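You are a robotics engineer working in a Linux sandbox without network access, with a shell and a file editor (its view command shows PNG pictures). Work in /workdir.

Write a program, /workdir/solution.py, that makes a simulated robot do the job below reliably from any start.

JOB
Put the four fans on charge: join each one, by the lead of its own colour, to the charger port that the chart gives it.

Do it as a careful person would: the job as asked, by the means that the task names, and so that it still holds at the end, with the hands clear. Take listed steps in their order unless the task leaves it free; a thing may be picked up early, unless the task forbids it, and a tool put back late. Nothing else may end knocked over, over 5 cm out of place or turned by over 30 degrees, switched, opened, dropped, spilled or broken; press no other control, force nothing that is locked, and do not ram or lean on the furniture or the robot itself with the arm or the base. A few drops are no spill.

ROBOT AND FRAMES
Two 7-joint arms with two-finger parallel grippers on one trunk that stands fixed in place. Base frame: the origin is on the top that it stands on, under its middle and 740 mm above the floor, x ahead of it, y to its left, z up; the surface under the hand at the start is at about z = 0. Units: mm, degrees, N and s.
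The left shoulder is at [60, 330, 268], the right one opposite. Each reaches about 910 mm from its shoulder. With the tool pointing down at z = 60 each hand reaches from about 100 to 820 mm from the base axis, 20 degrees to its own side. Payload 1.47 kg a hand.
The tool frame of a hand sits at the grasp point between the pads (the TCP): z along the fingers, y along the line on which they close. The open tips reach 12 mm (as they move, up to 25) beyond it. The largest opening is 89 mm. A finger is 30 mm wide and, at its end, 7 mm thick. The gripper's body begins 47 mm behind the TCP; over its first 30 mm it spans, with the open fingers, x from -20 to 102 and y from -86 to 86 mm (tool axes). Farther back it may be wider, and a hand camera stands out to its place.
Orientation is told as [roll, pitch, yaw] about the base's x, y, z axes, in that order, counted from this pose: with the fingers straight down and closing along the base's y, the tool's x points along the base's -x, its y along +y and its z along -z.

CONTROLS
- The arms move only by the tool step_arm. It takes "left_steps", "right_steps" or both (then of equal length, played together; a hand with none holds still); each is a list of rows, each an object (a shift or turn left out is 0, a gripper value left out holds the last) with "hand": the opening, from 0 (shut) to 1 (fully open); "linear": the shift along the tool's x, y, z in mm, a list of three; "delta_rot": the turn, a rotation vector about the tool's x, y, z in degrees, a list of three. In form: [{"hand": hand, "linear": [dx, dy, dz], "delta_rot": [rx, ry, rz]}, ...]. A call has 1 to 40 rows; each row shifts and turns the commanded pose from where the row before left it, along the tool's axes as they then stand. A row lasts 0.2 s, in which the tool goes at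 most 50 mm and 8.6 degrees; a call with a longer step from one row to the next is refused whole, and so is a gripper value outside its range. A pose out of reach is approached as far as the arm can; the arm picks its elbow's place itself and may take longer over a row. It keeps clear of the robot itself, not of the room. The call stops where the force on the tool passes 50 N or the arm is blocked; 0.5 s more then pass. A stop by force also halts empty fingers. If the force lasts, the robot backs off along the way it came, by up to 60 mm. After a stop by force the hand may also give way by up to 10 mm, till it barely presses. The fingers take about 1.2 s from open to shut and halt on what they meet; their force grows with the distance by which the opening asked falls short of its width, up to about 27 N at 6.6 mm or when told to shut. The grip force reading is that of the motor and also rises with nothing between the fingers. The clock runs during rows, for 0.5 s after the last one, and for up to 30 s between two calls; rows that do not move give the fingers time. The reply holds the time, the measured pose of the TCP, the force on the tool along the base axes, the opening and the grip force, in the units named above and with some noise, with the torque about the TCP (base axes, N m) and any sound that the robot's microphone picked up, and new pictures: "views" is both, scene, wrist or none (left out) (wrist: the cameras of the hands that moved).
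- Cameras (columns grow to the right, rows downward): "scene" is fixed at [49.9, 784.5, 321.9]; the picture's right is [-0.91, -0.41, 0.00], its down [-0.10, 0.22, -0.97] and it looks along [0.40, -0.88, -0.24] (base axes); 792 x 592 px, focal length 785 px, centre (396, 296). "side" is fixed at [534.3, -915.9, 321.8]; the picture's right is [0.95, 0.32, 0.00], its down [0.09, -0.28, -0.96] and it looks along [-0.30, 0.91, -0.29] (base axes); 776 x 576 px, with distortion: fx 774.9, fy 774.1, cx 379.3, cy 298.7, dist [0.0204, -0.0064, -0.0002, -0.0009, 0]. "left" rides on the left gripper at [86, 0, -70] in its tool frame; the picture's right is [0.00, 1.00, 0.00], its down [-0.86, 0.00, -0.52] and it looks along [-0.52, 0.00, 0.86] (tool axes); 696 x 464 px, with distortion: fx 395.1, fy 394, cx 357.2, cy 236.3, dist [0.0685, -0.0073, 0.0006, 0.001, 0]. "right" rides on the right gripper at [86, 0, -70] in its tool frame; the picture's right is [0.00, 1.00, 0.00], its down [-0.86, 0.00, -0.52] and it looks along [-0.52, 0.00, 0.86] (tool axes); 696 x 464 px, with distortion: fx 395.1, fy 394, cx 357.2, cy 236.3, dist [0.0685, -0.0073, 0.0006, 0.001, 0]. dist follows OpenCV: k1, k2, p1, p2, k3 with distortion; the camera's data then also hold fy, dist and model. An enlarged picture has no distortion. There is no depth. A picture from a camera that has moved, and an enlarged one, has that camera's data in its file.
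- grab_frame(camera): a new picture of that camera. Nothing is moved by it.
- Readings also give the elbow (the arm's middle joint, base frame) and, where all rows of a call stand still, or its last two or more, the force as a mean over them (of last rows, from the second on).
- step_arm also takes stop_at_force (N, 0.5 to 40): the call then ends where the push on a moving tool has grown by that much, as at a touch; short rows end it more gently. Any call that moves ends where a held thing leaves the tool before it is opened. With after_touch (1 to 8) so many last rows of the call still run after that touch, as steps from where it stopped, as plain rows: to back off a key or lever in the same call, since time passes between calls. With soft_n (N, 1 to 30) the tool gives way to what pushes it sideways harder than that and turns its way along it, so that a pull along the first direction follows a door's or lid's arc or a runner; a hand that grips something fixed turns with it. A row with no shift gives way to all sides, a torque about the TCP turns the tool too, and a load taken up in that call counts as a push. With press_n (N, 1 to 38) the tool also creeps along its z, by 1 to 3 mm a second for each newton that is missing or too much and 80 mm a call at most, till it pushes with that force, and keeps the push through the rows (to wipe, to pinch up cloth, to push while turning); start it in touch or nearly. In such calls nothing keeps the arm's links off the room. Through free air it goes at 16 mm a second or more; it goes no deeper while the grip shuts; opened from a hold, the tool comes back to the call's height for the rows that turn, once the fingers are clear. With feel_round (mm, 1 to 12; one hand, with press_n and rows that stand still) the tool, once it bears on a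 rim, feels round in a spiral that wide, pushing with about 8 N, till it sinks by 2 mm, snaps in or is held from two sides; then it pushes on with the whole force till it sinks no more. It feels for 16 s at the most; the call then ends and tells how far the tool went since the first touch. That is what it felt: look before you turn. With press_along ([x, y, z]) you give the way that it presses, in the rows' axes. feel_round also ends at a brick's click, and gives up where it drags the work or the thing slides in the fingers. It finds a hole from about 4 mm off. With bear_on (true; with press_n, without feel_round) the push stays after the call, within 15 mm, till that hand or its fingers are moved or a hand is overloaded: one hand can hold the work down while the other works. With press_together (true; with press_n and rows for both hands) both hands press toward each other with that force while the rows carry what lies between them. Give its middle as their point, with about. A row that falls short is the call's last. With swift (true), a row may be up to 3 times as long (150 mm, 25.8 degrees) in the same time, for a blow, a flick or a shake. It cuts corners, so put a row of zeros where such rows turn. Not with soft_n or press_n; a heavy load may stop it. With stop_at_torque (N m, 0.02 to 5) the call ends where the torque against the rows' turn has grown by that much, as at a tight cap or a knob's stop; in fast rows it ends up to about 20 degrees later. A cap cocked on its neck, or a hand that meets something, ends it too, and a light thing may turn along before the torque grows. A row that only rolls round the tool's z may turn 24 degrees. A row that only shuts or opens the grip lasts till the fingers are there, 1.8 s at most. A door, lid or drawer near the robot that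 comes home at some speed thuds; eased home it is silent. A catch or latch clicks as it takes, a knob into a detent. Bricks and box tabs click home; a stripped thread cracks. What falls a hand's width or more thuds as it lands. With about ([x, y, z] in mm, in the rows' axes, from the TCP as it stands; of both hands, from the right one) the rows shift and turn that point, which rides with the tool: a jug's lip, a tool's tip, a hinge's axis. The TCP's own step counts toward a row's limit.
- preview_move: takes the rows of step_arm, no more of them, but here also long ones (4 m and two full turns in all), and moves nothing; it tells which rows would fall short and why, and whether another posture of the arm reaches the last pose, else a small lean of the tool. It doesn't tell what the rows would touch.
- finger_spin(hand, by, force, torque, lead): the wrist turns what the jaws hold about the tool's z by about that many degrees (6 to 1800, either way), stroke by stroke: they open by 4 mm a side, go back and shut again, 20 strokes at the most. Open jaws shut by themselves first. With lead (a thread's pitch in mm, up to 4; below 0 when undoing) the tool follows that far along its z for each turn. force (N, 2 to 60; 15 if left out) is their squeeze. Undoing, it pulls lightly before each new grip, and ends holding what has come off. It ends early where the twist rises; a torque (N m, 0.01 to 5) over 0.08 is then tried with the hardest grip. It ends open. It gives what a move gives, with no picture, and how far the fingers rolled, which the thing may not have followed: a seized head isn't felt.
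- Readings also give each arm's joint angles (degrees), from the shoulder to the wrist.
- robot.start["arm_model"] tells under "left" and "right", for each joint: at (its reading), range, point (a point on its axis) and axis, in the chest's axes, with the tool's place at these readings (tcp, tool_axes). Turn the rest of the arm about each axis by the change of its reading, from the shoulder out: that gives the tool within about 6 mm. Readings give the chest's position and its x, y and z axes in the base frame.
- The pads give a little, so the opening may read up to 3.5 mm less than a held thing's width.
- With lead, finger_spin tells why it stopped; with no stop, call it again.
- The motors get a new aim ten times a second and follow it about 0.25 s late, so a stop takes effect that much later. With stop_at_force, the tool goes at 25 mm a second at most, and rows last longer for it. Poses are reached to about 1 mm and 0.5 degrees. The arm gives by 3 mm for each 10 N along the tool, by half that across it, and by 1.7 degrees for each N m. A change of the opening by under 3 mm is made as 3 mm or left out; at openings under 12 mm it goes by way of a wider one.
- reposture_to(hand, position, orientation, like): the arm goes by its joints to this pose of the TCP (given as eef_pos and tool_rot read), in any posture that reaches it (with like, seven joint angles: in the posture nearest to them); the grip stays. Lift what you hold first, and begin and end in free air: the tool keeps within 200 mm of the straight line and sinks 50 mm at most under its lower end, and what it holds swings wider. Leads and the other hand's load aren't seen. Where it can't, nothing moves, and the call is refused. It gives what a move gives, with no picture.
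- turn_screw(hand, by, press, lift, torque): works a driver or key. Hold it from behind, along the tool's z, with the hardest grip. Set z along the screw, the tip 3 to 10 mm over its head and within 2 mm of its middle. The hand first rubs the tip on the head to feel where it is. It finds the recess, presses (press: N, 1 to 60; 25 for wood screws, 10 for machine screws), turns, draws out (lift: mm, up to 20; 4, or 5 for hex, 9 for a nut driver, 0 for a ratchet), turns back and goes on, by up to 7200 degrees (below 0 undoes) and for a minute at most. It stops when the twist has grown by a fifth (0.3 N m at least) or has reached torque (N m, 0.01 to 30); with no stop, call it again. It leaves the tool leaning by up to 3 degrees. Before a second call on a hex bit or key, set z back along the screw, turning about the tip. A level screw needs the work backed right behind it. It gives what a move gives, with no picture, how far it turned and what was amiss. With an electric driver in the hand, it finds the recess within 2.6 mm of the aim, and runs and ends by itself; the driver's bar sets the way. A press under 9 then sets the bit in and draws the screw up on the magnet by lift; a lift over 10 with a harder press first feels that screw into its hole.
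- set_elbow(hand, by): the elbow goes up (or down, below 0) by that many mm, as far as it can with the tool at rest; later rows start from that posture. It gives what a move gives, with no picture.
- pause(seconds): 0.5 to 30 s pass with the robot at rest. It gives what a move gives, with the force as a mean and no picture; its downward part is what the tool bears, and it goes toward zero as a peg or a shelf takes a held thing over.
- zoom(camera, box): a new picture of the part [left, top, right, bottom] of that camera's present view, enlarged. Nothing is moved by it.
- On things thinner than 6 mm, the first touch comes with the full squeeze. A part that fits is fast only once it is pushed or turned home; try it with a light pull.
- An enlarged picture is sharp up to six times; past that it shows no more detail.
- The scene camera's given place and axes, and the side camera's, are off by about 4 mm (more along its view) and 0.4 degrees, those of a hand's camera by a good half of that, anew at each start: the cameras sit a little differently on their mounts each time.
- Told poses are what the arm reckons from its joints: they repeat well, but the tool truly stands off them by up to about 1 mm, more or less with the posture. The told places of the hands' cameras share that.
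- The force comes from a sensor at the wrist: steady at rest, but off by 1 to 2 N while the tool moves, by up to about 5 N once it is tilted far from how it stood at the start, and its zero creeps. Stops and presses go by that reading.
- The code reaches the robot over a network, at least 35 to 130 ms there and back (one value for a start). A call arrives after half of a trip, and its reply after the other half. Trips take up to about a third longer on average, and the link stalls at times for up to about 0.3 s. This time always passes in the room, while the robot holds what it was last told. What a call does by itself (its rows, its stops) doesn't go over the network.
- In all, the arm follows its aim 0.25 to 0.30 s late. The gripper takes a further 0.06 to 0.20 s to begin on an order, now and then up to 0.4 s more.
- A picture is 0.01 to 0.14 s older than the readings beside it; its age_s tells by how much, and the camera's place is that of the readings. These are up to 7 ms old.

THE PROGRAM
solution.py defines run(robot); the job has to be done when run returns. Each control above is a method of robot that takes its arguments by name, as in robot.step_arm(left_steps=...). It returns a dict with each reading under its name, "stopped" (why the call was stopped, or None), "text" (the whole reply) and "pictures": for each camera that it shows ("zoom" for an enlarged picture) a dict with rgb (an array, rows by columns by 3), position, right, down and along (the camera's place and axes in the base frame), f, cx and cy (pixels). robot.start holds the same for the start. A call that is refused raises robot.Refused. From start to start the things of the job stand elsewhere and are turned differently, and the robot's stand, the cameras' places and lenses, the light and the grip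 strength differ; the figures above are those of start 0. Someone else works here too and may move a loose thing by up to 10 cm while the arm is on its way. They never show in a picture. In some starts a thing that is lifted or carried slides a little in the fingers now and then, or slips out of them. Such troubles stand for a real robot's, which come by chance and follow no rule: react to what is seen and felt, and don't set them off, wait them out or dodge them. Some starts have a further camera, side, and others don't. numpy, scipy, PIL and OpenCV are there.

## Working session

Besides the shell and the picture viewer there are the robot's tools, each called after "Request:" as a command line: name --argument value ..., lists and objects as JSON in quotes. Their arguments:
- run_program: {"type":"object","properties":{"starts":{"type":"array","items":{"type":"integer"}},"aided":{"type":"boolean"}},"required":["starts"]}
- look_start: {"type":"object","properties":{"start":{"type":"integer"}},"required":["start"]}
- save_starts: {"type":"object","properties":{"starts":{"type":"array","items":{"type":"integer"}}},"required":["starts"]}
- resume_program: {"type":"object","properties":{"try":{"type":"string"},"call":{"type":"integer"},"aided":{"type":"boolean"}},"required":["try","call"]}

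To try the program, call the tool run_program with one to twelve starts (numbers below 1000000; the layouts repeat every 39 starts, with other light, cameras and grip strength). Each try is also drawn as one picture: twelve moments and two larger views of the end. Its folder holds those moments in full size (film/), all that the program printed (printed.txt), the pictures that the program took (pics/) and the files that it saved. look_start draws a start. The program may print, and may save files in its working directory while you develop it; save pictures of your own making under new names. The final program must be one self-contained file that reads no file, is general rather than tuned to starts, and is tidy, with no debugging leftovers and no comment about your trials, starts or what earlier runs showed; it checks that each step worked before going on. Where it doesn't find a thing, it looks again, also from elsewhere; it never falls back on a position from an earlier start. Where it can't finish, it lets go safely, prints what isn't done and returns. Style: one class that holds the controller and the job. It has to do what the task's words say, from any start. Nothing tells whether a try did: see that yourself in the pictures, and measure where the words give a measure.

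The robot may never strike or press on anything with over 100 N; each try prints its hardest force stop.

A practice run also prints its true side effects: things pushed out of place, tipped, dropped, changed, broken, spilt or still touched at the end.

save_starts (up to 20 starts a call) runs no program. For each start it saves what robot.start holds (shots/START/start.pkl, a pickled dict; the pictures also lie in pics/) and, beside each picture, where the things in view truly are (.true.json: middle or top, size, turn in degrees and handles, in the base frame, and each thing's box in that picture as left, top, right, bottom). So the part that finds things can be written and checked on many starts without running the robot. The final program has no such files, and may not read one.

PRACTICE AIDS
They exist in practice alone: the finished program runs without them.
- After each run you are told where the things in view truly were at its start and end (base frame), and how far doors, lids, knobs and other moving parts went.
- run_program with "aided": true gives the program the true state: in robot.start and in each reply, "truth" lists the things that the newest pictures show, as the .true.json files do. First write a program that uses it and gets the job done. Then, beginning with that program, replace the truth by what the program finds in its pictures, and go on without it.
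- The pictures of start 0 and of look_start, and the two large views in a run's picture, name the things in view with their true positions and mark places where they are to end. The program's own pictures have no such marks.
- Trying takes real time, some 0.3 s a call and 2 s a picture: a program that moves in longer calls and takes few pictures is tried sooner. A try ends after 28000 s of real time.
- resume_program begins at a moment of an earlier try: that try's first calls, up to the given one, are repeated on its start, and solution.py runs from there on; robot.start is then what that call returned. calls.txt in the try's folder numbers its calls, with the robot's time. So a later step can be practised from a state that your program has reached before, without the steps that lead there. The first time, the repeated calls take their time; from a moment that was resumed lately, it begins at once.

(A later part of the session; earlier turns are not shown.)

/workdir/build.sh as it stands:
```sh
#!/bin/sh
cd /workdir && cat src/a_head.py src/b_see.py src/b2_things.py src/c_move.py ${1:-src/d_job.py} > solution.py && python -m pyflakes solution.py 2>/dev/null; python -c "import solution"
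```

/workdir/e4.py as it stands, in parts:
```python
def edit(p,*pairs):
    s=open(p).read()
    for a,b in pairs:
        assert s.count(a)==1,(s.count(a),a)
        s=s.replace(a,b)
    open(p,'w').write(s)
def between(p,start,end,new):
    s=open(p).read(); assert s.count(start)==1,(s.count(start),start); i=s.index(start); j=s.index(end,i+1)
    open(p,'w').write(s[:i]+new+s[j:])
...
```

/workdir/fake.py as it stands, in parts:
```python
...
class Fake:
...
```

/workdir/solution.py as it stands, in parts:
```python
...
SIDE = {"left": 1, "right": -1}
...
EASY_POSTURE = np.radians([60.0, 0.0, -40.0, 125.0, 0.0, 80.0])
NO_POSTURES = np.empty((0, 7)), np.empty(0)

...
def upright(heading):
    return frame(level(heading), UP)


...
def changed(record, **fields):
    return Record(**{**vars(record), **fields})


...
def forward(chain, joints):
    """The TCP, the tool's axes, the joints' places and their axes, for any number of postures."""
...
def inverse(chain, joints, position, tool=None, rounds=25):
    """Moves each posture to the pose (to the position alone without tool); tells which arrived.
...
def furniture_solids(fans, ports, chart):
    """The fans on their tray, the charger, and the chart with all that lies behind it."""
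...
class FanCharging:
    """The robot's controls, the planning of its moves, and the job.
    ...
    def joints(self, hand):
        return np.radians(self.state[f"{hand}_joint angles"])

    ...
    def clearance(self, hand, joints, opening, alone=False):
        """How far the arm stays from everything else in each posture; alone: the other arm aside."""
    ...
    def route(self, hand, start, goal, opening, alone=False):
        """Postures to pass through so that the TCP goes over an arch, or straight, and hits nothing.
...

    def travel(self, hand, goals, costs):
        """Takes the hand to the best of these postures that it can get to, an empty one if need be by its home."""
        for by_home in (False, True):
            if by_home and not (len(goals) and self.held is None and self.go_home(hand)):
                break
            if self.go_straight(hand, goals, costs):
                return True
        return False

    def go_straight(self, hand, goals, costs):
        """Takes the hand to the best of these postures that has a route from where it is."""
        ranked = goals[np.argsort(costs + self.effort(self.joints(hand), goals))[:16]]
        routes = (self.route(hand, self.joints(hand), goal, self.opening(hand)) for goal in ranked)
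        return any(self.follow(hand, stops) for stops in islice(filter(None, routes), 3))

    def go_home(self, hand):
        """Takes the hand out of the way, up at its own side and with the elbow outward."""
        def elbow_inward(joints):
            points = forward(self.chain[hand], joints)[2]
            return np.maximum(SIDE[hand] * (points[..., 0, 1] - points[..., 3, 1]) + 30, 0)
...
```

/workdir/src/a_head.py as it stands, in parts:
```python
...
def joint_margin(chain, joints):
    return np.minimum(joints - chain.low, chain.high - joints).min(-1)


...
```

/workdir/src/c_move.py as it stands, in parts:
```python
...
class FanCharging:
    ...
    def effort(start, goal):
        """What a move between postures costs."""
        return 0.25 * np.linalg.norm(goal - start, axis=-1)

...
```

```bash
cd /workdir && sed -n 371,715p src/d_job.py
```

```text
    # -----------------------------------------------------------------------------------------
    # Putting a plug in

    def over(self, socket, height, offset=(0.0, 0.0)):
        """The tool's pose that has the held plug so high over its home, turned as it is now.

        The offset is given aside and along the camera's depth.
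        """
        axes, held = self.pose(self.held.hand).axes, shifted(self.held, [0, -offset[0], -offset[1]])
        return raised(max(seated_tools(socket, held), key=lambda tool: np.trace(axes.T @ tool.axes)), height)

    def locate(self, socket):
        """The socket where the lines of sight to its slot meet; whether it was seen, and seen with no lead on it."""
        hand, sights, found, crossed, clear = self.held.hand, [], socket, False, False
        for height, aside in ((SOCKET_HOVER, 0), (40, 0), (75, 25), (75, -25)):
            if self.glide(hand, shifted(self.over(found, height), [0, aside, 0]), stop_at_force=10):
                return changed(socket, seen=False, crossed=False)
            reach = 4 if any(sight.support > 0.85 for sight in sights) else 12
            view = self.close_up(hand, found.place, reach + 12)
            slot = find_slot(view, found, reach)
            covered = bool(leads_on(view, slot or found))
            crossed, clear = crossed or covered, clear or bool(slot and slot.support > 0.85 and not covered)
            log("   slot", slot and (slot.place, np.degrees(heading_of(slot.axes[:, 0])).round(1), slot.contrast.round(2), slot.support.round(2)), covered)  # DEBUG
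            if slot:
                sights.append(changed(slot, ray=unit(slot.place - view.place)))
                best = max(sights, key=lambda sight: sight.support)
                sights = [sight for sight in sights if np.linalg.norm(sight.place - best.place) < 3]
                found = changed(slot if slot.support > 0.85 else found, place=meeting_point(sights, socket.place))
            if clear and sum(sight.support for sight in sights) > 1.65:
                break
        log("   socket", found.place, crossed and not clear)  # DEBUG
        self.glide(hand, self.over(found, 40), stop_at_force=10)
        return changed(found, seen=bool(sights), crossed=crossed and not clear)

    def nose_over(self, socket, height, offset=(0.0, 0.0)):
        """The tool's pose that has the held plug's nose so high over the socket's rim."""
        return self.over(socket, PLUGS[socket.kind].nose + height, offset)

    def free_run(self, socket, height, way, most):
        """How far this way the nose can go from this height over the slot, as a shift."""
        start, runs = self.nose_over(socket, height), np.arange(0.0, most + 1, 2)
        shifts = runs[:, None] * way
        room = np.minimum(self.hand_room(start.place + shifts, start.axes, self.held.across),
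                          distance_to(self.obstacles(), socket.place + shifts + UP * (8 + height)) - 7)
        return way * np.clip(runs[room < 0].min(initial=np.inf) - 2, 0, most)

    def sweep(self, socket, angle):
        """Draws the plug's nose just over the slot along this line, to push off a lead that lies on it."""
        hand, skim = self.held.hand, self.nose_over(socket, 0)
        run = max((self.free_run(socket, 1, way * level(angle), 30) for way in (1, -1)), key=np.linalg.norm)
        start = moved(skim, self.free_run(socket, 1, -np.sign(run @ level(angle)) * level(angle), 12))
        self.settle(hand, raised(start, 10))
        touched = self.glide(hand, raised(start, -2.5), step=1, stop_at_force=2.5)
        height = self.pose(hand).place[2] - skim.place[2] + 1.0 if touched else 1.0
        self.glide(hand, raised(start, height), still=2)
        self.glide(hand, moved(skim, run + UP * height), step=3, stop_at_force=4)
        log("   sweep", run, touched, height, self.pose(hand).place - skim.place, self.force(hand))  # DEBUG
        self.lift(hand, 12)

    def stir(self, socket):
        """Takes the nose once round the slot, to push away a lead that would be pinched under the plug."""
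        hand, skim = self.held.hand, self.nose_over(socket, 1.5)
        runs = [self.free_run(socket, 1.5, socket.axes @ level(angle), 12) for angle in np.radians([90, 180, 270, 0, 90])]
        self.settle(hand, self.nose_over(socket, NOSE_HOVER))
        for shift in [np.zeros(3), *runs, np.zeros(3)]:
            if self.glide(hand, moved(skim, shift), step=3, stop_at_force=4):
                log("   stir stopped", shift, self.pose(hand).place - skim.place)  # DEBUG
                break
        self.lift(hand, NOSE_HOVER - 1.5)

    def leads_under(self, socket):
        """Brings the nose just over the slot; tells the colours of the leads that then lie in the plug's way."""
        self.settle(self.held.hand, self.nose_over(socket, NOSE_HOVER))
        view = self.close_up(self.held.hand, socket.place, 20)
        slot = find_slot(view, socket, 5) or socket
        log("      own", leads_on(view, slot), socket.kind == "small" and own_lead_on(view, slot))  # DEBUG
        return leads_on(view, slot) | ({socket.colour} if socket.kind == "small" and own_lead_on(view, slot) else set())

    def come_down(self, socket):
        """Brings the nose just over the slot and clears that; tells the colours of the leads that stay on it.

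        If the plug's own lead falls there, the plug comes down beside it and then across, so that it trails.
        """
        hand, low = self.held.hand, self.nose_over(socket, NOSE_HOVER)
        key = other_end(self.held.key)
        end = self.sockets[key].place if key in self.seated else self.last_seen.get(key, self.held.as_it_lay.place)
        asides = [self.free_run(socket, NOSE_HOVER + 2, socket.axes @ level(angle), 70)
                  for angle in np.radians([90, -90, 135, -135, 45, -45])]
        asides = sorted((aside for aside in asides if np.linalg.norm(aside) > 25), key=lambda aside: aside @ (socket.place - end))
        for aside in [None, *asides[:4]]:
            if aside is not None:
                beside = moved(low, aside + UP * 2)
                self.glide(hand, self.over(socket, SOCKET_HOVER), stop_at_force=10)
                if not self.in_straight_reach(hand, [beside])[0]:
                    continue
                log("   aside", aside)  # DEBUG
                if self.glide(hand, moved(self.over(socket, SOCKET_HOVER), aside), stop_at_force=6) or self.glide(hand, beside, stop_at_force=6):
                    continue
            if socket.kind == "large" and not self.leads_under(socket):
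                return set()
            self.stir(socket)
            leads = self.leads_under(socket)
            if socket.colour not in leads:
                break
        return leads

    def feed(self, depth, unloaded, line=None):
        """Moves the held plug down by so much while giving way sideways; tells the push on it then.

        The arm bends aside under the push, which would cock a plug that has entered its socket; so
        the tool is steered back over the line, a place that it had, if one is given.
        """
        hand, now = self.held.hand, self.pose(self.held.hand)
        give = np.clip(0.2 * (self.force(hand) - unloaded), -0.7, 0.7)
        if line is not None:
            give = np.clip(give + 1.2 * (line - now.place), -1.2, 1.2)
        self.glide(hand, moved(now, [give[0], give[1], -depth]), still=2)
        log("      feed", depth, self.pose(hand).place - self.aim.place, self.force(hand) - unloaded, "SNAP" * self.heard("snap"))  # DEBUG
        return (self.force(hand) - unloaded)[2]

    def ease_off(self, unloaded, height=-np.inf):
        """Draws the hand back until it hardly pushes and is above the height; tells the push that is left."""
        hand = self.held.hand
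        push = (self.force(hand) - unloaded)[2]
        for _ in range(20):
            if push < 1.5 and self.pose(hand).place[2] > height:
                break
            push = self.feed(-np.clip(0.3 * push, 2.0 if np.isfinite(height) else 1.0, 4.0), unloaded)
        return push

    def press_home(self, unloaded, line):
        """Takes a plug that has caught in its socket short of home higher up, and pushes it the rest of the way."""
        hand = self.held.hand
        for limit in (4.0, SEATING_FORCE + 6):
            for _ in range(25):
                if self.feed(1.0, unloaded, line) > limit or self.heard("snap"):
                    break
            snapped = self.heard("snap")
            self.ease_off(unloaded)
            if snapped:
                return
            self.set_opening(hand, self.held.across + 4)
            self.lift(hand, 3)
            self.set_opening(hand, 0)
        self.jammed.add(self.held.key)

    def push(self, socket, offset, height, rim_error):
        """Feels from this height over the rim whether the nose enters, and if so pushes it home.

        A socket yields under the nose and its rim does not. Tells whether the plug is in, whether
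        something lay in its way, and how high over the rim it first met anything.
        """
        hand, rim = self.held.hand, self.nose_over(socket, 0, offset)
        self.aim = self.over(socket, 0)  # DEBUG
        if self.settle(hand, raised(rim, height)):
            return False, True, height
        unloaded, pushes, heights, snapped, line = self.force(hand), [0.0], [height], False, None
        log("   push", offset, self.pose(hand).place - self.aim.place)  # DEBUG

        def height_at(push):
            return np.interp(push, np.maximum.accumulate(pushes), heights)

        while not snapped and pushes[-1] < SEATING_FORCE and heights[-1] > -15 and len(pushes) < 55:
            if line is None and pushes[-1] > PROBING_FORCE:
                if height_at(2.0) - height_at(PROBING_FORCE) < 1.0 or height_at(2.0) > rim_error:
                    break
                line = self.pose(hand).place
            pushes.append(self.feed(2.0 if heights[-1] > 3 and max(pushes) < 1 else 1.0, unloaded, line))
            heights.append(self.pose(hand).place[2] - rim.place[2])
            snapped = self.heard("snap")
        met, stiff = height_at(2.0), max(pushes) >= SEATING_FORCE
        left = self.ease_off(unloaded, -np.inf if snapped else rim.place[2] + max(met, 0) + 1)
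        log("   pushed", offset, snapped, met, met - height_at(PROBING_FORCE), max(pushes), heights[-1], self.pose(hand).place - self.aim.place, left)  # DEBUG
        caught = not snapped and max(pushes) > 14 and left < -1.0
        if caught:
            self.press_home(unloaded, line)
        return snapped or caught, met > rim_error or stiff and met - heights[-1] > 2.5, met

    def seat(self, socket, rim_error):
        """Feels for the slot around where it was seen; tells whether the plug is in, or else was blocked."""
        hand, height = self.held.hand, NOSE_HOVER
        for probe in PROBES + [0, self.depth_error[hand]]:
            is_in, blocked, met = self.push(socket, probe, height, rim_error)
            if is_in:
                found = (self.pose(hand).place - self.over(socket, 0).place) @ compose(self.pose(hand), self.held).axes[:, 2]
                self.depth_error[hand] += 0.6 * np.clip(found - self.depth_error[hand], -2, 2)
                log("   depth", found, self.depth_error)  # DEBUG
            if is_in or blocked:
                return is_in
            height = max(met, 0) + 2
        self.picture(hand)  # DEBUG
        raise Setback("it did not find its way in")

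    def insert(self, key):
        """Takes the held plug to its socket, clears that if need be, pushes the plug home and lets go."""
        held, hand = self.held, self.held.hand
        self.check_hold()
        if not self.travel(hand, *joined(self.seat_postures(hand, held, held.grip))):
            raise Setback("its socket could not be reached")
        patient = self.balked.count(key) < 2
        for swept in range(MOST_SWEEPS + 1):
            socket, anyhow = self.locate(self.sockets[key]), swept == MOST_SWEEPS and not patient
            if socket.seen and (anyhow or not socket.crossed):
                self.check_hold()
                leads = self.come_down(socket)
                if patient and key[0] in leads:
                    break
                if (anyhow or leads <= {key[0]}) and self.seat(socket, 1.2 + 0.6 * swept):
                    self.sockets[key] = socket
                    self.seated.add(key)
                    return self.let_go(55, 65)
            if swept == MOST_SWEEPS or not (socket.seen or socket.crossed):
                break
            for angle in (45, 135):
                self.sweep(socket, heading_of(socket.axes[:, 0]) + np.radians(angle + 45 * swept))
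        if socket.seen or socket.crossed:
            self.balked.append(key)
            raise Setback("a lead kept lying on its socket")
        self.put_back()
        self.survey([key[0]] if key[1] == "small" else [], charger=key[1] == "large")
        raise Setback("its socket was not where it had been")

    def put_back(self):
        """Takes the held plug back to where it was picked, and lays it down near there."""
        hand = self.held.hand
        self.lift(hand, max(170 - self.pose(hand).place[2], 0))
        self.travel(hand, self.held.posture[None], np.zeros(1))
        self.lay_down()

    # -----------------------------------------------------------------------------------------
    # The job

    def bring_out(self, key, plug):
        """Lays a plug that lies awkwardly or out of sight elsewhere, taking it by any grip or by its lead."""
        def things():
            if plug:
                yield from (plug, neck_of(plug))
            yield from self.pieces_of_lead(key)

        for thing in things():
            if not self.went_wrong(thing):
                self.mishaps.append(body_middle(thing))
                with suppress(Awkward):
                    self.take(key, thing)
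                    return self.lay_down()
        self.mishaps.clear()

    def connect(self, key):
        """Makes one attempt to put the plug into its socket."""
        plug = self.search(key)
        try:
            if plug is None:
                raise Awkward("it was not found")
            self.take(key, plug, for_socket=True)
        except Awkward as why:
            log("   awkward", why)  # DEBUG
            self.bring_out(key, plug)
            raise
        self.insert(key)

    def inspect(self):
        """Looks at the sockets, and counts a plug as loose again if its slot is bare."""
        self.popped = False
        middle = np.mean([socket.place for socket in self.sockets.values()], 0)
        for aside in (60, -60):
            point = middle + [70, aside, 0]
            hand = hand_near(point)
            if self.look_at(hand, point, 420, slant=np.radians(20)) is None:
                continue
            for key in sorted(self.seated):
                view = self.close_up(hand, self.sockets[key].place, 30)
                slot = find_slot(view, self.sockets[key], 4)
                log("   inspect", key, slot and (slot.contrast, slot.support))  # DEBUG
                if slot and slot.support > 0.85:
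                    self.seated.remove(key)

    def ways_in(self, key, seated):
        """How many hands can easily put the plug in while these others are in their sockets."""
        self.seated, before = seated, self.seated
        plug = lying_plug(*key, True, np.zeros(3), 0.0)
        count = sum(any((joined(self.seat_postures(hand, plug, grip))[1] < EASY_COST).any() for grip in seating_grips(plug))
                    for hand in HANDS)
        self.seated = before
        return count

    def order_of_leads(self):
        """The colours in their order: first those that the other plugs would hem in, then the inner fans."""
        middle = np.mean([fan.place for fan in self.fans.values()], 0)
        hemmed_in = {key[0] for key in self.sockets
                     if (count := self.ways_in(key, set(self.sockets) - {key})) < len(HANDS) and count < self.ways_in(key, set())}
        return sorted(COLOURS, key=lambda colour: (colour not in hemmed_in, np.linalg.norm(self.fans[colour].place - middle)))

    def connect_all(self, setbacks):
        """Joins lead after lead, each at its fan first; a stubborn plug has to wait for the others."""
        order = self.order_of_leads()
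        log("order", order)  # DEBUG
        while True:
            keys = [key for key in self.sockets if key not in self.seated and len(setbacks[key]) < MOST_ATTEMPTS]
            if not keys:
                return
            key = min(keys, key=lambda key: (len(setbacks[key]) // 4, order.index(key[0]), key[1] == "large"))
            log("==", key, self.calls, self.state["time"], time.process_time())  # DEBUG
            try:
                self.connect(key)
                setbacks[key].append("it came out again")
            except Exception as why:
                log("SETBACK", key, why)  # DEBUG
                if not isinstance(why, Setback): import traceback; traceback.print_exc(file=sys.stdout)  # DEBUG
                setbacks[key].append(str(why))
                with suppress(Setback):
                    if self.held:
                        self.put_back()
            if self.popped or len(self.seated) == len(self.sockets):
                self.inspect()

    def run(self):
        setbacks = {(colour, kind): [] for colour in COLOURS for kind in PLUGS}
        try:
            for hand in HANDS:
                self.calibrate(hand)
            self.survey(COLOURS, charger=True)
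            self.connect_all(setbacks)
        except Exception as why:
            print(f"Stopped: {why}.")
            import traceback; traceback.print_exc(file=sys.stdout)  # DEBUG
            with suppress(Setback):
                if self.held:
                    self.set_down()
        except KeyboardInterrupt:  # DEBUG
            return print("TIMEOUT", [(c[0] + k[0], (c, k) in self.seated, [w[:18] for w in r]) for (c, k), r in setbacks.items() if len(r) > 1 or (c, k) not in self.seated])  # DEBUG
        for hand in HANDS:
            self.go_home(hand)
        for (colour, kind), reasons in setbacks.items():
            if (colour, kind) not in self.seated:
                print(f"Not done: the {kind} {colour} plug is not in its socket; {(reasons or ['it was not tried'])[-1]}.")
            elif (colour, kind) in self.jammed:
                print(f"Not done: the {kind} {colour} plug is caught in its socket short of home.")
        if len(self.seated - self.jammed) == len(setbacks):
            print("All four fans are on charge.")
        print([(c[0] + k[0], r[:-1]) for (c, k), r in setbacks.items() if len(r) > 1])  # DEBUG


def run(robot):
    FanCharging(robot).run()
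```

```bash
cd /workdir && cat fake.py; cat ed.sh; cat e4.py | head -40; ls runs | tail -30
```

```text
import pickle,json,glob,numpy as np
from scipy.spatial.transform import Rotation
import solution as S
def truth(i):
    T={}
    for f in glob.glob(f'shots/{i}/pics/*.true.json'):
        for t in json.load(open(f))['things']: T[t['name']]=t
    return T
class Fake:
    class Refused(Exception): pass
    def __init__(s,i):
        s.start=pickle.load(open(f'shots/{i}/start.pkl','rb')); s.start['truth']=list(truth(i).values()); s.st=dict(s.start)
    def reposture_to(s,hand,position,orientation,like):
        s.st=dict(s.st); s.st[hand+'_eef_pos']=position; s.st[hand+'_tool_rot']=orientation; s.st[hand+'_joint angles']=like; return s.st
    def pause(s,**k): return s.st
    def grab_frame(s,camera): return s.start
    def zoom(s,camera,box): return {'pictures':{'zoom':s.start['pictures'][camera]}}
#!/bin/sh
cp /tmp/ed.py ed_.py && python ed_.py && ./build.sh
def edit(p,*pairs):
    s=open(p).read()
    for a,b in pairs:
        assert s.count(a)==1,(s.count(a),a)
        s=s.replace(a,b)
    open(p,'w').write(s)
def between(p,start,end,new):
    s=open(p).read(); assert s.count(start)==1,(s.count(start),start); i=s.index(start); j=s.index(end,i+1)
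    open(p,'w').write(s[:i]+new+s[j:])
A,B,B2,C,D=['src/'+n+'.py' for n in ('a_head','b_see','b2_things','c_move','d_job')]
022_start59
022_start60
023_start54
024_start54
025_start54
026_start54
027_start39
027_start40
027_start47
027_start48
027_start50
027_start54
027_start55
027_start56
027_start64
027_start65
027_start66
027_start67
028_start101
028_start102
028_start80
028_start81
028_start83
028_start84
028_start87
028_start88
028_start91
028_start94
028_start96
028_start99
```

```bash
cd /workdir && grep -v "pic \|feed\|  at " runs/028_start94/log.txt | cut -c1-220 | sed -n 1,260p
```

```text
mount left [ 88.55   0.97 -73.98] [-24.33 -24.18  87.46] [0.98 1.   1.1 ]
mount right [ 86.53  -0.96 -69.69] [-24.32 -24.27  87.69] [0.99 1.   1.06]
survey 440 90 None {'pink': (array([280.85, 108.04,  42.2 ]), np.float64(0.1)), 'teal': (array([280.33,   2.06,  42.2 ]), np.float64(-0.1)), 'yellow': (array([ 280.02, -104.13,   42.2 ]), np.float64(2.3))}
survey 440 -90 None {'blue': (array([ 280.63, -210.44,   42.2 ]), np.float64(0.4))}
survey 330 90 [120.39  39.37  30.  ] {}
chart namespace(foot=array([407.17, -28.59,   0.  ]), heading=np.float64(-0.014214186536743957), ports={'blue': 4, 'yellow': 6, 'teal': 1, 'pink': 2}, misfit=np.float64(0.3))
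order ['pink', 'yellow', 'teal', 'blue']
== ('pink', 'small') 33 49.0 16.88
   seen pink small True [188.02 355.59   4.51] 152.92 [0.64 0.54 0.53]
   seen pink large True [210.75 397.67   4.52] 154.34 [0.57 0.6  0.58]
   seen pink small True [187.04 357.51   4.52] 151.95 [0.99 0.57 0.56]
   seen pink large True [209.98 399.62   4.53] 151.24 [0.6  1.   0.59]
   plan left 32.0 1.21 [ 94.  25. -78. 147.   4.  84. 153.] [ 73.  -3. -42. 127.  15.  83.  27.]
   lying True 1.0 [187.67 357.85   4.56]
   stereo [ 0.52 -1.09] 0.77 (0, 5.0)
   close small True [187.73 357.93   4.5 ] 151.67 0.0 1.0
      # 59 step_arm [] stopped in row 9 (left hand): the force on the tool changed by as much as was asked; the commanded pose now lies on the row's line, as far along as th
   touch [ 0.43 -0.43 -0.87] [ 0.3 -0.9  0.9]
   shut [ 0.13 -0.03  0.43] [-0.1 -0.7  0.2] 12.8
   tight [-0.07 -0.07 -0.01] 0.69 (array([-16.07,   0.55,   0.45]), 90)
   slot (array([282.16, 108.85,  42.2 ]), np.float64(-0.1), np.float32(0.97), np.float64(1.0)) False
   slot (array([281.93, 108.75,  42.2 ]), np.float64(-0.2), np.float32(0.93), np.float64(1.0)) False
   socket [282.33 108.8   42.43] False
   tight [ 0.04  0.1  -0.01] 0.52 (array([-15.67,  -0.3 ,   0.51]), 0)
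      own set() False
   push [0. 0.] [ 0.17  0.23 13.18]
      # 104 step_arm ['heard: snap'] None
   pushed [0. 0.] True -0.47 1.43 15.6 -7.42 [-1.73  0.03 -0.82] 0.4
   depth -1.73 {'left': np.float64(-1.0366401773925547), 'right': 0.0}
== ('pink', 'large') 109 166.3 28.27
   seen pink large True [210.87 402.56   4.53] 114.22 [0.58 0.65]
   seen pink large True [211.11 401.83   4.52] 113.0 [0.64 0.43]
   plan left 27.0 1.85 [ 121.  -71.  -93.  150.  -56.  130. -152.] [ 88. -13. -25. 140.  20.  66.  53.]
   lying True 1.0 [212.73 403.77   4.57]
   stereo [ 1.42 -4.19] -0.2 (0, 5.0)
   close large True [212.86 403.89   4.5 ] 110.88 0.0 0.95
      # 132 step_arm [] stopped in row 8 (left hand): the force on the tool changed by as much as was asked; the commanded pose now lies on the row's line, as far along as th
   touch [ 0.42  0.05 -0.71] [-0.1 -0.8  1.3]
   shut [0.62 0.15 1.19] [ 0.4 -0.8  1. ] 16.8
   tight [ 0.12  0.06 -0.01] 0.7 (array([-14.92,   0.07,  -0.34]), 90)
   slot (array([122.33,   4.04,  30.  ]), np.float64(-0.3), np.float32(0.83), np.float64(1.0)) False
   slot (array([121.94,   4.16,  30.  ]), np.float64(-0.3), np.float32(0.85), np.float64(1.0)) False
   socket [122.63   4.09  30.44] False
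   tight [-0.   -0.19 -0.01] 0.59 (array([-15.58,  -0.37,  -0.02]), 0)
      own set() False
   push [ 0.   -1.04] [-0.86  0.25 15.42]
      # 170 step_arm ['heard: snap'] None
   pushed [ 0.   -1.04] True -1.97 1.36 14.5 -9.68 [-1.06  0.45 -0.58] -0.9
   depth -1.06 {'left': np.float64(-1.0479790910693199), 'right': 0.0}
== ('yellow', 'small') 175 260.1 36.82
   seen yellow small True [ -18.75 -228.22    4.49] -144.52 [0.89 0.32 0.53]
   seen yellow large True [ -46.63 -189.13    4.48] -145.29 [0.53 0.91 0.43]
   plan right 38.0 2.38 [-13. -93.  84. 157.  54. 140. 138.] [ 47.   4. -16. 121.  18.  90.  22.]
   refused right [  37. -193.  182.] [ -2. -86.  61. 150.  36. 129. 117.] it found no way there; nothing moved
   refused right [   8. -209.   98.] [-13. -93.  84. 157.  54. 140. 138.] it found no way there; nothing moved
   short [   7.63 -209.43   98.26] [ 9.67  5.93 87.04] time: 322.1 left_eef_pos: [299.7, 500.1, 349.9] left_tool_rot: [-0.1, 0.0, -90.2] left_force: [0.1, -0.7, -0.2] left_wrist_torque: [0.11, 0.02, -0.01] left_grip_widt
   astray 87.78 time: 322.1 left_eef_pos: [299.7, 500.1, 349.9] left_tool_rot: [-0.1, 0.0, -90.2] left_force: [0.1, -0.7, -0.2] left_wrist_torque: [0.11, 0.02, -0.01] left_grip_width: 26.0 left_finger_force: 0.1 left_joi
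   short [  17.1 -204.8  305.3] [  0.2   0.2 -33.5] time: 327.6 left_eef_pos: [299.7, 500.1, 349.9] left_tool_rot: [-0.1, 0.0, -90.2] left_force: [0.3, -0.7, -0.3] left_wrist_torque: [0.11, 0.05, -0.01] left_grip_width: 
   plan right 38.0 3.0 [136. -83. -92. 164. -38.  90. -99.] [ 69.   5. -40. 121.  19.  90.  20.]
   plan right 38.0 3.1 [ 136.  -78.  -90.  165.  -36.   87. -102.] [ 69.   5. -40. 121.  19.  90.  20.]
   plan right 38.0 3.12 [ 136.  -77.  -90.  165.  -35.   87. -103.] [ 69.   5. -40. 121.  19.  90.  20.]
   plan right 38.0 3.42 [-44.  83.  88. 164. -38.  90. -99.] [ 47.   4. -16. 121.  18.  90.  22.]
   plan right 38.0 3.48 [ 134.  -60.  -84.  166.  -24.   78. -116.] [ 69.   5. -40. 121.  19.  90.  20.]
   awkward no hand can take it where it lies
   plan right 60.0 7.2 [   0. -106.   69.  165.   59.  139.  150.] False
   plan right 60.0 7.26 [   0. -107.   69.  165.   58.  139.  150.] False
   pieces 1127 [ -18.75 -228.22    4.49] [(array([  55., -177.,    6.]), 25, 151), (array([  69., -183.,    5.]), 39, 155), (array([  83., -189.,    5.]), 55, 162), (array([  96., -193.,    6.]), 68, 161), (array([ 110.,
   plan right 35.0 2.05 [ 48. -16.  81. 154. -10.  79. 155.] False
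   plan right 35.0 2.07 [ 45. -23.  84. 154.  -4.  78. 149.] False
   plan right 35.0 2.12 [ 43. -47.  90. 153.  14.  80. 129.] False
   plan right 35.0 2.13 [ 43. -50.  90. 153.  16.  81. 127.] False
   plan right 35.0 2.18 [ 43. -70.  92. 152.  29.  88. 111.] False
   plan right 35.0 2.18 [ 43. -71.  92. 152.  30.  89. 111.] False
   plan right 35.0 2.33 [-157.  -88.  -83.  162.  -57.  141. -149.] False
   plan right 35.0 3.47 [  68. -100.  101.  168.   47.   97.   85.] False
   plan right 35.0 3.68 [ 67. -92.  98. 169.  43.  91.  90.] False
   plan right 35.0 3.88 [ 66. -84.  95. 170.  39.  86.  95.] False
   plan right 35.0 3.95 [  69. -107.  103.  168.   50.  102.   81.] False
   plan right 35.0 4.4 [  12.   50.  109.  167.  -53.  109. -171.] False
   plan left 60.0 1.31 [  75.   31.   -6.   97.   32.   69. -131.] False
      # 243 step_arm [] stopped in row 14 (left hand): the force on the tool changed by as much as was asked; the commanded pose now lies on the row's line, as far along as t
   touch [ 0.61 -0.34 -4.29] [-0.2 -0.8  0.1]
   shut [ 0.71 -0.24 -4.19] [ 0.3 -1.  -0.2] 2.0
   spots []
   spots [ inf 4.47 9.  ]
   lay [217.57 226.21   4.5 ] -100.0 [237.51 339.31 101.4 ]
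      # 249 step_arm [] stopped in row 26 (left hand): the force on the tool changed by as much as was asked; the commanded pose now lies on the row's line, as far along as t
   laid [ -40.01 -230.41   -1.8 ] [-0.4 -2.3 -1. ]
SETBACK ('yellow', 'small') no hand can take it where it lies
== ('yellow', 'small') 254 436.2 79.11
   awkward it was not found
   pieces 1363 [169.43  58.97   3.5 ] [(array([199.,  64.,  52.]), 29, -121), (array([165.,  14.,  44.]), 33, 53), (array([210.,  73.,  49.]), 45, -168), (array([156.,   1.,  49.]), 52, 40), (array([148.,   2.,  27.]), 5
   plan left 60.0 0.17 [  68.  -14.  -26.  146.   20.   66. -136.] False
   touch [  0.19  -0.36 -12.18] [ 0.5 -1.2 -0.3]
   shut [  0.19  -0.26 -12.28] [ 0.5 -0.5 -0.9] 2.5
   spots [1.2]
   lay [273.   287.88   4.5 ] -120.0 [295.45 326.76  86.7 ]
      # 333 step_arm [] stopped in row 7 (left hand): the force on the tool changed by as much as was asked; the commanded pose now lies on the row's line, as far along as th
   laid [ -72.05 -231.26    0.1 ] [-1.  -2.3 -1.2]
      # 334 step_arm [] stopped in row 7 (left hand): the force on the tool changed by as much as was asked; the commanded pose now lies on the row's line, as far along as th
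SETBACK ('yellow', 'small') it was not found
== ('yellow', 'small') 338 588.8 127.46
   seen yellow small True [ 65.97 -87.06   4.48] -95.52 [0.97 0.55 0.49]
   seen yellow large True [ 44.98 -23.45   4.49] -150.54 [0.33 0.65 0.44]
   awkward no hand can take it where it lies
   pieces 2657 [ 65.97 -87.06   4.48] [(array([ 76., -46.,  25.]), 48, -115), (array([ 81., -67.,  42.]), 49, -86), (array([ 81., -32.,  29.]), 61, -106), (array([ 84., -44.,  49.]), 71, -109), (array([ 90., -22.,  37.])
   plan left 90.0 0.95 [ 91.  -6.  -4. 140.  -1.  46.   1.] False
      # 375 step_arm [] stopped in row 17 (left hand): the force on the tool changed by as much as was asked; the commanded pose now lies on the row's line, as far along as t
   touch [ -0.32  -0.49 -11.56] [ 0.  -0.5 -0.5]
   shut [  0.08   0.11 -11.86] [ 0.  -0.3 -0.6] 0.0
   plan left 60.0 0.15 [  74.  -10.  -32.  142.   19.   68. -140.] False
   touch [  0.36  -0.07 -12.1 ] [ 0.3 -1.5 -0.9]
   shut [  0.36  -0.07 -11.2 ] [ 0.  -0.9 -1. ] 2.8
   spots [9.]
   lay [153.   167.88   4.5 ] -120.0 [275.36 379.8   83.8 ]
      # 393 step_arm [] stopped in row 5 (left hand): the force on the tool changed by as much as was asked; the commanded pose now lies on the row's line, as far along as th
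   laid [ -41.36 -291.3     0.3 ] [-1.9 -2.5 -1.9]
      # 394 step_arm [] stopped in row 6 (left hand): the force on the tool changed by as much as was asked; the commanded pose now lies on the row's line, as far along as th
SETBACK ('yellow', 'small') no hand can take it where it lies
== ('yellow', 'small') 398 695.1 154.65
   seen yellow small True [ 62.67 -74.54   4.48] -103.22 [1.   0.55 0.43]
   seen yellow large True [ 46.31 -26.46   4.47] -138.18 [0.63 0.81 0.57]
   awkward no hand can take it where it lies
   pieces 2837 [ 62.67 -74.54   4.48] [(array([ 78., -43.,  32.]), 43, -120), (array([ 81., -53.,  45.]), 53, -102), (array([ 86., -26.,  34.]), 61, -126), (array([ 97., -15.,  37.]), 77, -153), (array([ 66., -20.,   4.]
   plan left 90.0 0.89 [ 97.  -9. -10. 143.  -2.  46. -14.] False
   touch [  0.41   0.05 -11.8 ] [-0.2 -0.7  0. ]
   shut [  0.21   0.05 -11.3 ] [-0.7 -0.6  0.1] 0.0
   plan right 35.0 0.85 [  41.   21.   30.  112.   12.  100. -156.] False
   touch [  0.57  -0.36 -11.18] [-1.3  0.   0.3]
   shut [  0.67   0.94 -11.08] [-1.3  0.3  0.4] 0.0
   plan right 60.0 0.16 [  79.    3.  -16.  128.   19.   74. -152.] False
   touch [  0.16   0.7  -12.68] [-0.7 -0.5 -0.2]
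   shut [  0.16   0.9  -11.58] [-0.7  0.   0.1] 2.5
   spots [inf]
   lay [123.   137.88   4.5 ] -120.0 [190.77 255.26  83.  ]
      # 473 step_arm [] stopped in row 5 (right hand): the force on the tool changed by as much as was asked; the commanded pose now lies on the row's line, as far along as t
   laid [ -32.87 -232.26   -0.6 ] [-2.7 -1.7 -0.2]
      # 474 step_arm [] stopped in row 12 (right hand): the force on the tool changed by as much as was asked; the commanded pose now lies on the row's line, as far along as 
SETBACK ('yellow', 'small') no hand can take it where it lies
== ('yellow', 'large') 478 833.4 181.78
   seen yellow small True [ 43.93 -63.55   4.5 ] -141.05 [0.4  0.57 0.56]
   seen yellow large False [ 51.92 -26.35   8.5 ] -148.8 [0.32 0.4  0.62]
   seen yellow large False [ 43.95 -60.33   8.5 ] -156.78 [0.26 0.48 0.63]
   seen yellow small True [ 43.69 -63.27   4.5 ] -135.6 [0.28 0.69 0.51]
   seen yellow large True [ 46.79 -25.14   4.48] -143.09 [0.73 0.53 0.56]
   seen yellow small True [ 45.18 -63.04   4.5 ] -129.41 [0.42 0.83 0.64]
   seen yellow small True [ 47.84 -60.02   4.5 ] -126.81 [0.42 0.63 0.68]
   seen yellow large True [ 48.14 -22.64   4.49] -138.19 [0.63 0.4  0.43]
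   awkward no hand can take it where it lies
   pieces 3069 [ 48.14 -22.64   4.49] [(array([ 80., -12.,  37.]), 47, -172), (array([ 97., -18.,  36.]), 69, -147), (array([ 88., -28.,  33.]), 77, 44), (array([96., -9., 63.]), 79, -173), (array([111., -14.,  38.]), 80
   plan right 60.0 0.21 [  85.  -12.  -18.  142.   24.   67. -133.] False
   touch [ -0.29  -0.52 -12.24] [-0.7  0.   0.5]
   shut [  0.41   0.28 -11.84] [-1.   0.2 -0.1] 0.0
   plan right 60.0 0.34 [  47.   10.   19.  120.   11.   77. -157.] False
   touch [  0.5    0.42 -11.55] [-0.9  0.1  0. ]
   shut [  0.5    0.32 -11.45] [-1.   0.1  0.1] 2.5
   spots [inf]
   lay [123.   137.88   4.5 ] -120.0 [195.74 263.86  78.7 ]
      # 546 step_arm [] stopped in row 6 (right hand): the force on the tool changed by as much as was asked; the commanded pose now lies on the row's line, as far along as t
   laid [ -22.94 -220.56   -1.1 ] [-2.1 -1.3 -0.4]
      # 547 step_arm [] stopped in row 14 (right hand): the force on the tool changed by as much as was asked; the commanded pose now lies on the row's line, as far along as 
SETBACK ('yellow', 'large') no hand can take it where it lies
== ('yellow', 'large') 551 965.3 214.02
   seen yellow small True [ 45.63 -63.21   4.5 ] -128.22 [0.4  0.84 0.64]
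   seen yellow small True [ 48.04 -60.48   4.5 ] -124.91 [0.37 0.64 0.68]
   seen yellow large True [ 48.11 -24.27   4.48] -136.2 [0.74 0.35 0.41]
   awkward it was not found
   pieces 3155 [ 49.93 -26.53   3.5 ] [(array([ 85., -27.,  31.]), 50, 51), (array([ 75., -38.,  30.]), 58, 39), (array([ 96., -17.,  37.]), 61, -152), (array([110., -13.,  40.]), 75, -163), (array([105.,  -9.,  55.]), 8
   plan right 60.0 0.18 [  77.    4.  -18.  131.   24.   69. -149.] False
      # 632 step_arm [] stopped in row 15 (right hand): the force on the tool changed by as much as was asked; the commanded pose now lies on the row's line, as far along as 
   touch [ 0.56  0.53 -6.7 ] [-0.2 -0.2  1.2]
   shut [ 0.46  0.53 -6.7 ] [-0.4  0.2  0.3] 2.5
   spots []
   spots [9.]
   lay [153.   167.88   4.5 ] -120.0 [222.86 288.88 118.2 ]
   laid [-1.96 -1.98 -0.6 ] [0.  0.4 0.1]
      # 639 step_arm [] stopped in row 33 (right hand): the force on the tool changed by as much as was asked; the commanded pose now lies on the row's line, as far along as 
SETBACK ('yellow', 'large') it was not found
== ('yellow', 'large') 643 1152.0 269.74
   seen yellow large False [160.87  -0.13   8.5 ] -79.6 [0.54 0.53 1.  ]
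   seen yellow small True [218.25 175.18   4.52] -44.8 [0.55 0.78 0.62]
   awkward no hand can take it where it lies
   pieces 4344 [160.87  -0.13   8.5 ] [(array([153.,  24.,   4.]), 28, -83), (array([152.,  41.,   6.]), 42, -89), (array([158.,  36.,  23.]), 43, -78), (array([155.,  54.,  21.]), 56, -83), (array([150.,  59.,   6.]), 6
   plan left 60.0 0.61 [ 16. -29.  61. 152.   8.  69. 139.] False
   touch [ -0.27   0.1  -13.18] [-0.4 -1.5  0.8]
   shut [ -0.17   0.1  -13.08] [ 0.4 -1.2  0.6] 2.8
   spots [1.42]
   lay [329.28 261.     4.5 ] -140.0 [434.13 348.99  52.6 ]
      # 675 step_arm ['heard: pop'] stopped in row 36 (left hand): the force on the tool changed by as much as was asked; the commanded pose now lies on the row's line, as far along as t
   laid [-142.33 -118.79    1.6 ] [ 0.1 -1.9 -0.3]
      # 676 step_arm [] stopped in row 11 (left hand): the force on the tool changed by as much as was asked; the commanded pose now lies on the row's line, as far along as t
SETBACK ('yellow', 'large') no hand can take it where it lies
   inspect ('pink', 'large') (np.float32(0.66986984), np.float64(1.0))
   inspect ('pink', 'small') None
   inspect ('pink', 'small') None
== ('pink', 'large') 697 1256.7 290.3
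   seen pink large True [174.35  98.72   4.47] -75.56 [0.73 0.49]
   seen pink large True [174.21  98.67   4.47] -75.64 [0.77 0.47]
   awkward no hand can take it where it lies
   plan right 90.0 1.13 [113.  16. -36. 124.  14.  44. 143.] False
   lying True 0.86 [177.16 100.35   4.46]
   stereo [7.06 2.33] -1.49 (3, 5.0)
   close large True [177.19  99.74   7.91] -77.25 7.04 0.79
   pieces 1790 [177.19  99.74   7.91] [(array([172., 128.,  10.]), 28, -65), (array([167., 140.,   4.]), 42, -92), (array([173., 152.,  11.]), 50, -125), (array([186., 160.,  14.]), 65, -159), (array([199., 165.,  18.]),
   plan left 60.0 1.0 [  5. -89.  79. 157.  50.  89.  82.] False
      # 746 step_arm [] stopped in row 12 (left hand): the force on the tool changed by as much as was asked; the commanded pose now lies on the row's line, as far along as t
   touch [ 0.45 -1.04 -2.96] [-0.4 -1.4  0.3]
   shut [ 0.65 -0.14 -2.76] [ 0.6 -1.   0.1] 0.5
   spots []
   LOST [169.9 144.1 109.9] 0.0
SETBACK ('pink', 'large') it slipped out of the fingers
== ('pink', 'large') 752 1362.6 327.0
   seen pink large True [159.94 117.32   4.53] -77.85 [0.91 0.47]
   seen pink large False [285.13 213.78   8.5 ] 14.57 [0.21 0.78]
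   awkward no hand can take it where it lies
   plan right 90.0 1.11 [120.  15. -43. 127.  15.  43. 145.] False
   lying True 0.77 [161.82 118.88   4.53]
   stereo [11.17  0.55] -3.8 (0, 5.0)
   close large True [162.12 116.65   9.84] -79.06 11.1 0.73
   plan right 90.0 1.01 [ 95.  19. -16. 115.   1.  58. 157.] False
   lying True 0.95 [162.16 117.04   9.68]
   stereo [10.37 -0.05] -4.04 (0, 5.0)
   close large True [162.08 116.85   9.47] -78.85 10.32 0.78
      # 787 step_arm [] stopped in row 9 (right hand): the force on the tool changed by as much as was asked; the commanded pose now lies on the row's line, as far along as t
   touch [ 0.03  0.14 -1.1 ] [0.1 0.  0.7]
   shut [0.13 0.24 0.2 ] [0.  0.4 1.2] 17.2
   spots [9.    inf 9.   3.87]
   lay [217.57 226.21   4.5 ] -100.0 [220.03 240.2   50.5 ]
   laid [-0.93  0.3  -0.1 ] [-0.3  0.3  0.9]
      # 792 step_arm [] stopped in row 9 (right hand): the force on the tool changed by as much as was asked; the commanded pose now lies on the row's line, as far along as t
SETBACK ('pink', 'large') no hand can take it where it lies
== ('pink', 'large') 796 1453.4 359.39
   seen pink large True [213.51 229.01   4.52] -99.46 [0.67 0.71]
   seen pink large True [213.27 229.01   4.53] -96.68 [0.72 0.6 ]
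   plan left 27.0 2.04 [ 63.  79. -91. 161.  65. 140. 157.] [ 83. -13. -21. 140.  21.  66.  52.]
   lying True 0.69 [215.1  228.97   4.58]
   stereo [-4.96 13.04] 3.4 (4, 7.0)
   close large True [215.35 229.95   7.88] -98.41 -4.95 1.0
      # 821 step_arm [] stopped in row 11 (left hand): the force on the tool changed by as much as was asked; the commanded pose now lies on the row's line, as far along as t
   touch [ 0.66  0.05 -3.34] [-0.6 -0.4  0.7]
   shut [ 0.66  0.15 -2.04] [-0.2  0.  -1.7] 17.2
   tight [-1.13 -0.16 -0.02] 0.52 (array([-13.41,   0.79,  -3.2 ]), 86)
   refused left [164.  72. 214.] [ 84.  -5. -49. 136.  35.  97.  82.] it found no way there; nothing moved
   slot (array([122.71,   4.05,  30.44]), np.float64(-0.3), np.float32(0.83), np.float64(1.0)) False
   slot (array([122.94,   3.96,  30.44]), np.float64(-0.3), np.float32(0.82), np.float64(1.0)) False
   socket [122.53   4.    30.18] False
   tight [-0.01  0.72 -0.03] 0.49 (array([-13.88,  -0.9 ,  -3.63]), 0)
      own set() False
   push [ 0.   -1.05] [-1.19  0.03 14.39]
   pushed [ 0.   -1.05] False 1.0 0.19 7.4 0.79 [-1.39  0.33 12.79] -0.3
   push [0.   0.15] [-0.19 -0.87 11.39]
   pushed [0.   0.15] False 0.61 0.03 7.2 0.59 [-0.99  0.13 12.69] -0.2
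   push [ 0.   -2.25] [-2.39  1.03 11.69]
   pushed [ 0.   -2.25] False 0.69 0.1 8.6 0.59 [-2.69  1.03 11.49] -0.2
   push [0.   1.35] [ 1.31 -0.17 11.49]
      # 890 step_arm ['heard: snap'] None
   pushed [0.   1.35] True 0.1 1.48 15.9 -8.21 [1.41 0.53 0.89] -0.2
   depth 1.41 {'left': np.float64(0.1520209089306801), 'right': 0.0}
== ('yellow', 'large') 895 1592.0 368.85
   seen yellow small True [211.07 184.69   4.5 ] -149.52 [0.35 0.79 0.51]
```

```bash
cd /workdir && cat > /tmp/ed.py <<'EOF'
from e4 import *
between(C,"    def travel(self, hand, goals, costs):","    def go_straight(",'''    def travel(self, hand, goals, costs):
        """Takes the hand to the best of these postures that it can get to.

        If need be, an empty hand goes by way of its home, or first takes up the posture in the open.
        """
        if self.go_straight(hand, goals, costs):
            return True
        if self.held or not len(goals):
            return False
        if self.go_home(hand) and self.go_straight(hand, goals, costs):
            return True
        opening = self.opening(hand)
        for goal, place in product(goals[np.argsort(costs)[:3]], OPEN_PLACES):
            halfway, arrived = inverse(self.chain[hand], goal[None], place * [1, SIDE[hand], 1])
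            if arrived[0] and self.route(hand, halfway[0], goal, opening) and self.go_straight(hand, halfway, np.zeros(1)):
                return self.go_straight(hand, goal[None], np.zeros(1))
        return False

''')
edit(A,("NO_POSTURES =","""# Places in free air, for the left hand, at which an arm has room to change its posture.
OPEN_PLACES = np.array([(320.0, 200.0, 300.0), (300.0, 330.0, 330.0), (240.0, 120.0, 260.0)])
NO_POSTURES ="""))
EOF
./ed.sh
cat > t_via.py <<'EOF'
import numpy as np, solution as S, fake
from solution import *
r=fake.Fake(16)
j=S.FanCharging(r)
ax=upright(0)
j.fans={c:Record(place=np.array([280.5,y,42.2]),axes=ax,colour=c,kind='small') for c,y in zip(['pink','teal','yellow','blue'],(108,2,-104,-210))}
j.ports=[Record(place=np.array([120.4,39.4-36*i,30]),axes=ax,kind='large') for i in range(6)]
j.chart=Record(foot=np.array([407,-28.6,0]),heading=-0.014,ports={'blue': 4, 'yellow': 6, 'teal': 1, 'pink': 2})
for colour, fan in j.fans.items():
    j.sockets[colour,'small']=fan; j.sockets[colour,'large']=changed(j.ports[j.chart.ports[colour]-1],colour=colour)
j.furniture=furniture_solids(j.fans.values(),j.ports,j.chart)
j.go_home('left'); j.go_home('right')
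home=j.joints('right'); print(np.degrees(home).round())
goals=np.radians([[48,-16,81,154,-10,79,155],[45,-23,84,154,-4,78,149],[43,-47,90,153,14,80,129],[43,-70,92,152,29,88,111],[-157,-88,-83,162,-57,141,-149],[136,-83,-92,164,-38,90,-99],[0,-106,69,165,59,139,150],[-13,-93,84,157,54,140,138]])
ch=j.chain['right']
for g in goals:
    print(np.degrees(g).round(), forward(ch,g)[0].round(), 'clear',j.clearance('right',g,22).round(1), 'direct',bool(j.route('right',home,g,22)))
    for p in OPEN_PLACES:
        h,a=inverse(ch,g[None],p*[1,-1,1])
        print('    ',a[0],np.degrees(h[0]).round(),j.clearance('right',h[0],22).round(1),bool(j.route('right',h[0],g,22)),bool(j.route('right',home,h[0],22)))
EOF
python t_via.py; rm -f log.txt
```

```text
[ 28. -52. -37. 126. -29.  98. -91.]
[ 48. -16.  81. 154. -10.  79. 155.] [  46. -172.  103.] clear 41.0 direct False
     True [ 26. -36.  59. 166. -65.  84. 155.] 34.0 False True
     True [ 27. -37.  58. 181. -66. 101. 155.] -34.7 False False
     True [ 32. -31.  63. 152. -42.  84. 155.] -3.7 False False
[ 45. -23.  84. 154.  -4.  78. 149.] [  45. -171.  102.] clear 36.4 direct False
     True [ 23. -42.  60. 166. -61.  77. 149.] 32.3 False True
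     True [ 25. -43.  61. 181. -63.  95. 149.] -34.4 False False
     True [ 29. -38.  65. 152. -37.  80. 149.] 0.9 False True
[ 43. -47.  90. 153.  14.  80. 129.] [  41. -168.  102.] clear 39.7 direct False
     True [ 21. -69.  67. 174. -47.  53. 129.] -1.1 False False
     True [ 23. -64.  65. 181. -52.  79. 129.] -32.4 False False
     True [ 26. -62.  70. 160. -21.  64. 129.] -1.4 False False
[ 43. -70.  92. 152.  29.  88. 111.] [  43. -170.  102.] clear 37.0 direct False
     True [ 22. -91.  79. 181. -13.  38. 111.] -19.8 False False
     False [ 17. -84.  72. 181. -33.  65. 111.] -24.3 False False
     True [ 26. -85.  79. 165.   3.  56. 111.] 4.8 False True
[-157.  -88.  -83.  162.  -57.  141. -149.] [ 112. -202.  102.] clear -0.3 direct False
     False [-175.  -57. -110.  139.  -61.  177. -149.] 55.0 False False
     True [-175.  -39. -147.  162.  -63.  172. -149.] 13.0 False False
     True [-164.  -83.  -74.  148.  -62.  178. -149.] -7.8 True False
[136. -83. -92. 164. -38.  90. -99.] [   7. -209.   98.] clear 8.0 direct False
     True [120. -81. -70. 111. -16. 114. -99.] 62.3 True True
     True [122. -76. -70. 103. -12. 146. -99.] 45.1 False True
     True [125. -85. -73. 127. -18.  98. -99.] 109.0 True True
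[   0. -106.   69.  165.   59.  139.  150.] [  20. -196.  101.] clear 14.8 direct False
     True [ -33. -111.   52.  154.   48.   81.  150.] 42.8 True True
     True [ -29. -104.   51.  162.   19.   69.  150.] 43.8 False True
     True [ -25. -115.   47.  151.   55.  102.  150.] 39.3 True True
[-13. -93.  84. 157.  54. 140. 138.] [   7. -212.   98.] clear 5.7 direct False
     True [ -47. -101.   58.  134.   32.   94.  138.] -28.2 True False
     True [-45. -95.  62. 147.   9.  81. 138.] -13.5 False False
     True [ -40. -100.   53.  131.   42.  112.  138.] -13.2 True False
```

```bash
cd /workdir && cat >> t_via.py <<'EOF'
import time
print('random')
rng=np.random.default_rng(1)
for start in (home,np.radians([-37,-54,53,124,32,116,157]),np.radians([11,-44,-29,128,-20,92,78])):
  for g in goals:
    t=time.time()
    vias=g+rng.uniform(0,0.7,(600,1))*(start-g)+rng.normal(0,0.35,(600,7))
    vias=vias[(joint_margin(ch,vias)>0.1)&(vias[:,3]<2.9)]
    vias=vias[(forward(ch,vias)[0][:,2]>200)&(j.clearance('right',vias,22)>15)]
    vias=vias[np.argsort(j.effort(start,vias)+j.effort(vias,g))]
    res=[bool(j.route('right',v,g,22) and j.route('right',start,v,22)) for v in vias[:25]]
    print(np.degrees(g).round(),len(vias),''.join('.X'[x] for x in res),round(time.time()-t,2))
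EOF
python t_via.py | sed -n '/random/,$p'; rm -f log.txt
```

```text
random
[ 48. -16.  81. 154. -10.  79. 155.] 234 ......................... 1.23
[ 45. -23.  84. 154.  -4.  78. 149.] 248 ......................... 0.93
[ 43. -47.  90. 153.  14.  80. 129.] 247 ......................... 1.39
[ 43. -70.  92. 152.  29.  88. 111.] 275 .X..X.XX..XX.XXX...X..XX. 2.13
[-157.  -88.  -83.  162.  -57.  141. -149.] 129 ......................... 1.21
[136. -83. -92. 164. -38.  90. -99.] 182 .X.XXX...XXX...XXX......X 1.72
[   0. -106.   69.  165.   59.  139.  150.] 203 X.XXXXXXXXX.X.X.X.XX.XXXX 2.29
[-13. -93.  84. 157.  54. 140. 138.] 208 .XX..XX.XXX.XXX..XXXXXXXX 2.38
[ 48. -16.  81. 154. -10.  79. 155.] 100 ......................... 1.17
[ 45. -23.  84. 154.  -4.  78. 149.] 114 ......................... 0.8
[ 43. -47.  90. 153.  14.  80. 129.] 124 ......................... 0.89
[ 43. -70.  92. 152.  29.  88. 111.] 98 ......................... 0.74
[-157.  -88.  -83.  162.  -57.  141. -149.] 154 ......................... 0.9
[136. -83. -92. 164. -38.  90. -99.] 313 ..XX.X...X..X.XX.......X. 1.39
[   0. -106.   69.  165.   59.  139.  150.] 64 XXXXXXXXXXXXXXXXXXXXXXXXX 1.27
[-13. -93.  84. 157.  54. 140. 138.] 78 XXXXXXXXXXXXXXXXXXXXXXXXX 1.32
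[ 48. -16.  81. 154. -10.  79. 155.] 223 ......................... 0.92
[ 45. -23.  84. 154.  -4.  78. 149.] 228 ......................... 0.86
[ 43. -47.  90. 153.  14.  80. 129.] 238 ...................X..... 0.93
[ 43. -70.  92. 152.  29.  88. 111.] 265 XXX...........X.X......X. 1.15
[-157.  -88.  -83.  162.  -57.  141. -149.] 125 ......................... 0.86
[136. -83. -92. 164. -38.  90. -99.] 219 .....X....X.X.X.X..X..... 1.01
[   0. -106.   69.  165.   59.  139.  150.] 208 XXXXXXXXXXXXX.XXXXXXXXXXX 1.41
[-13. -93.  84. 157.  54. 140. 138.] 197 XXXXXXXXX.XXXXXXX.X.X.XX. 1.33
```

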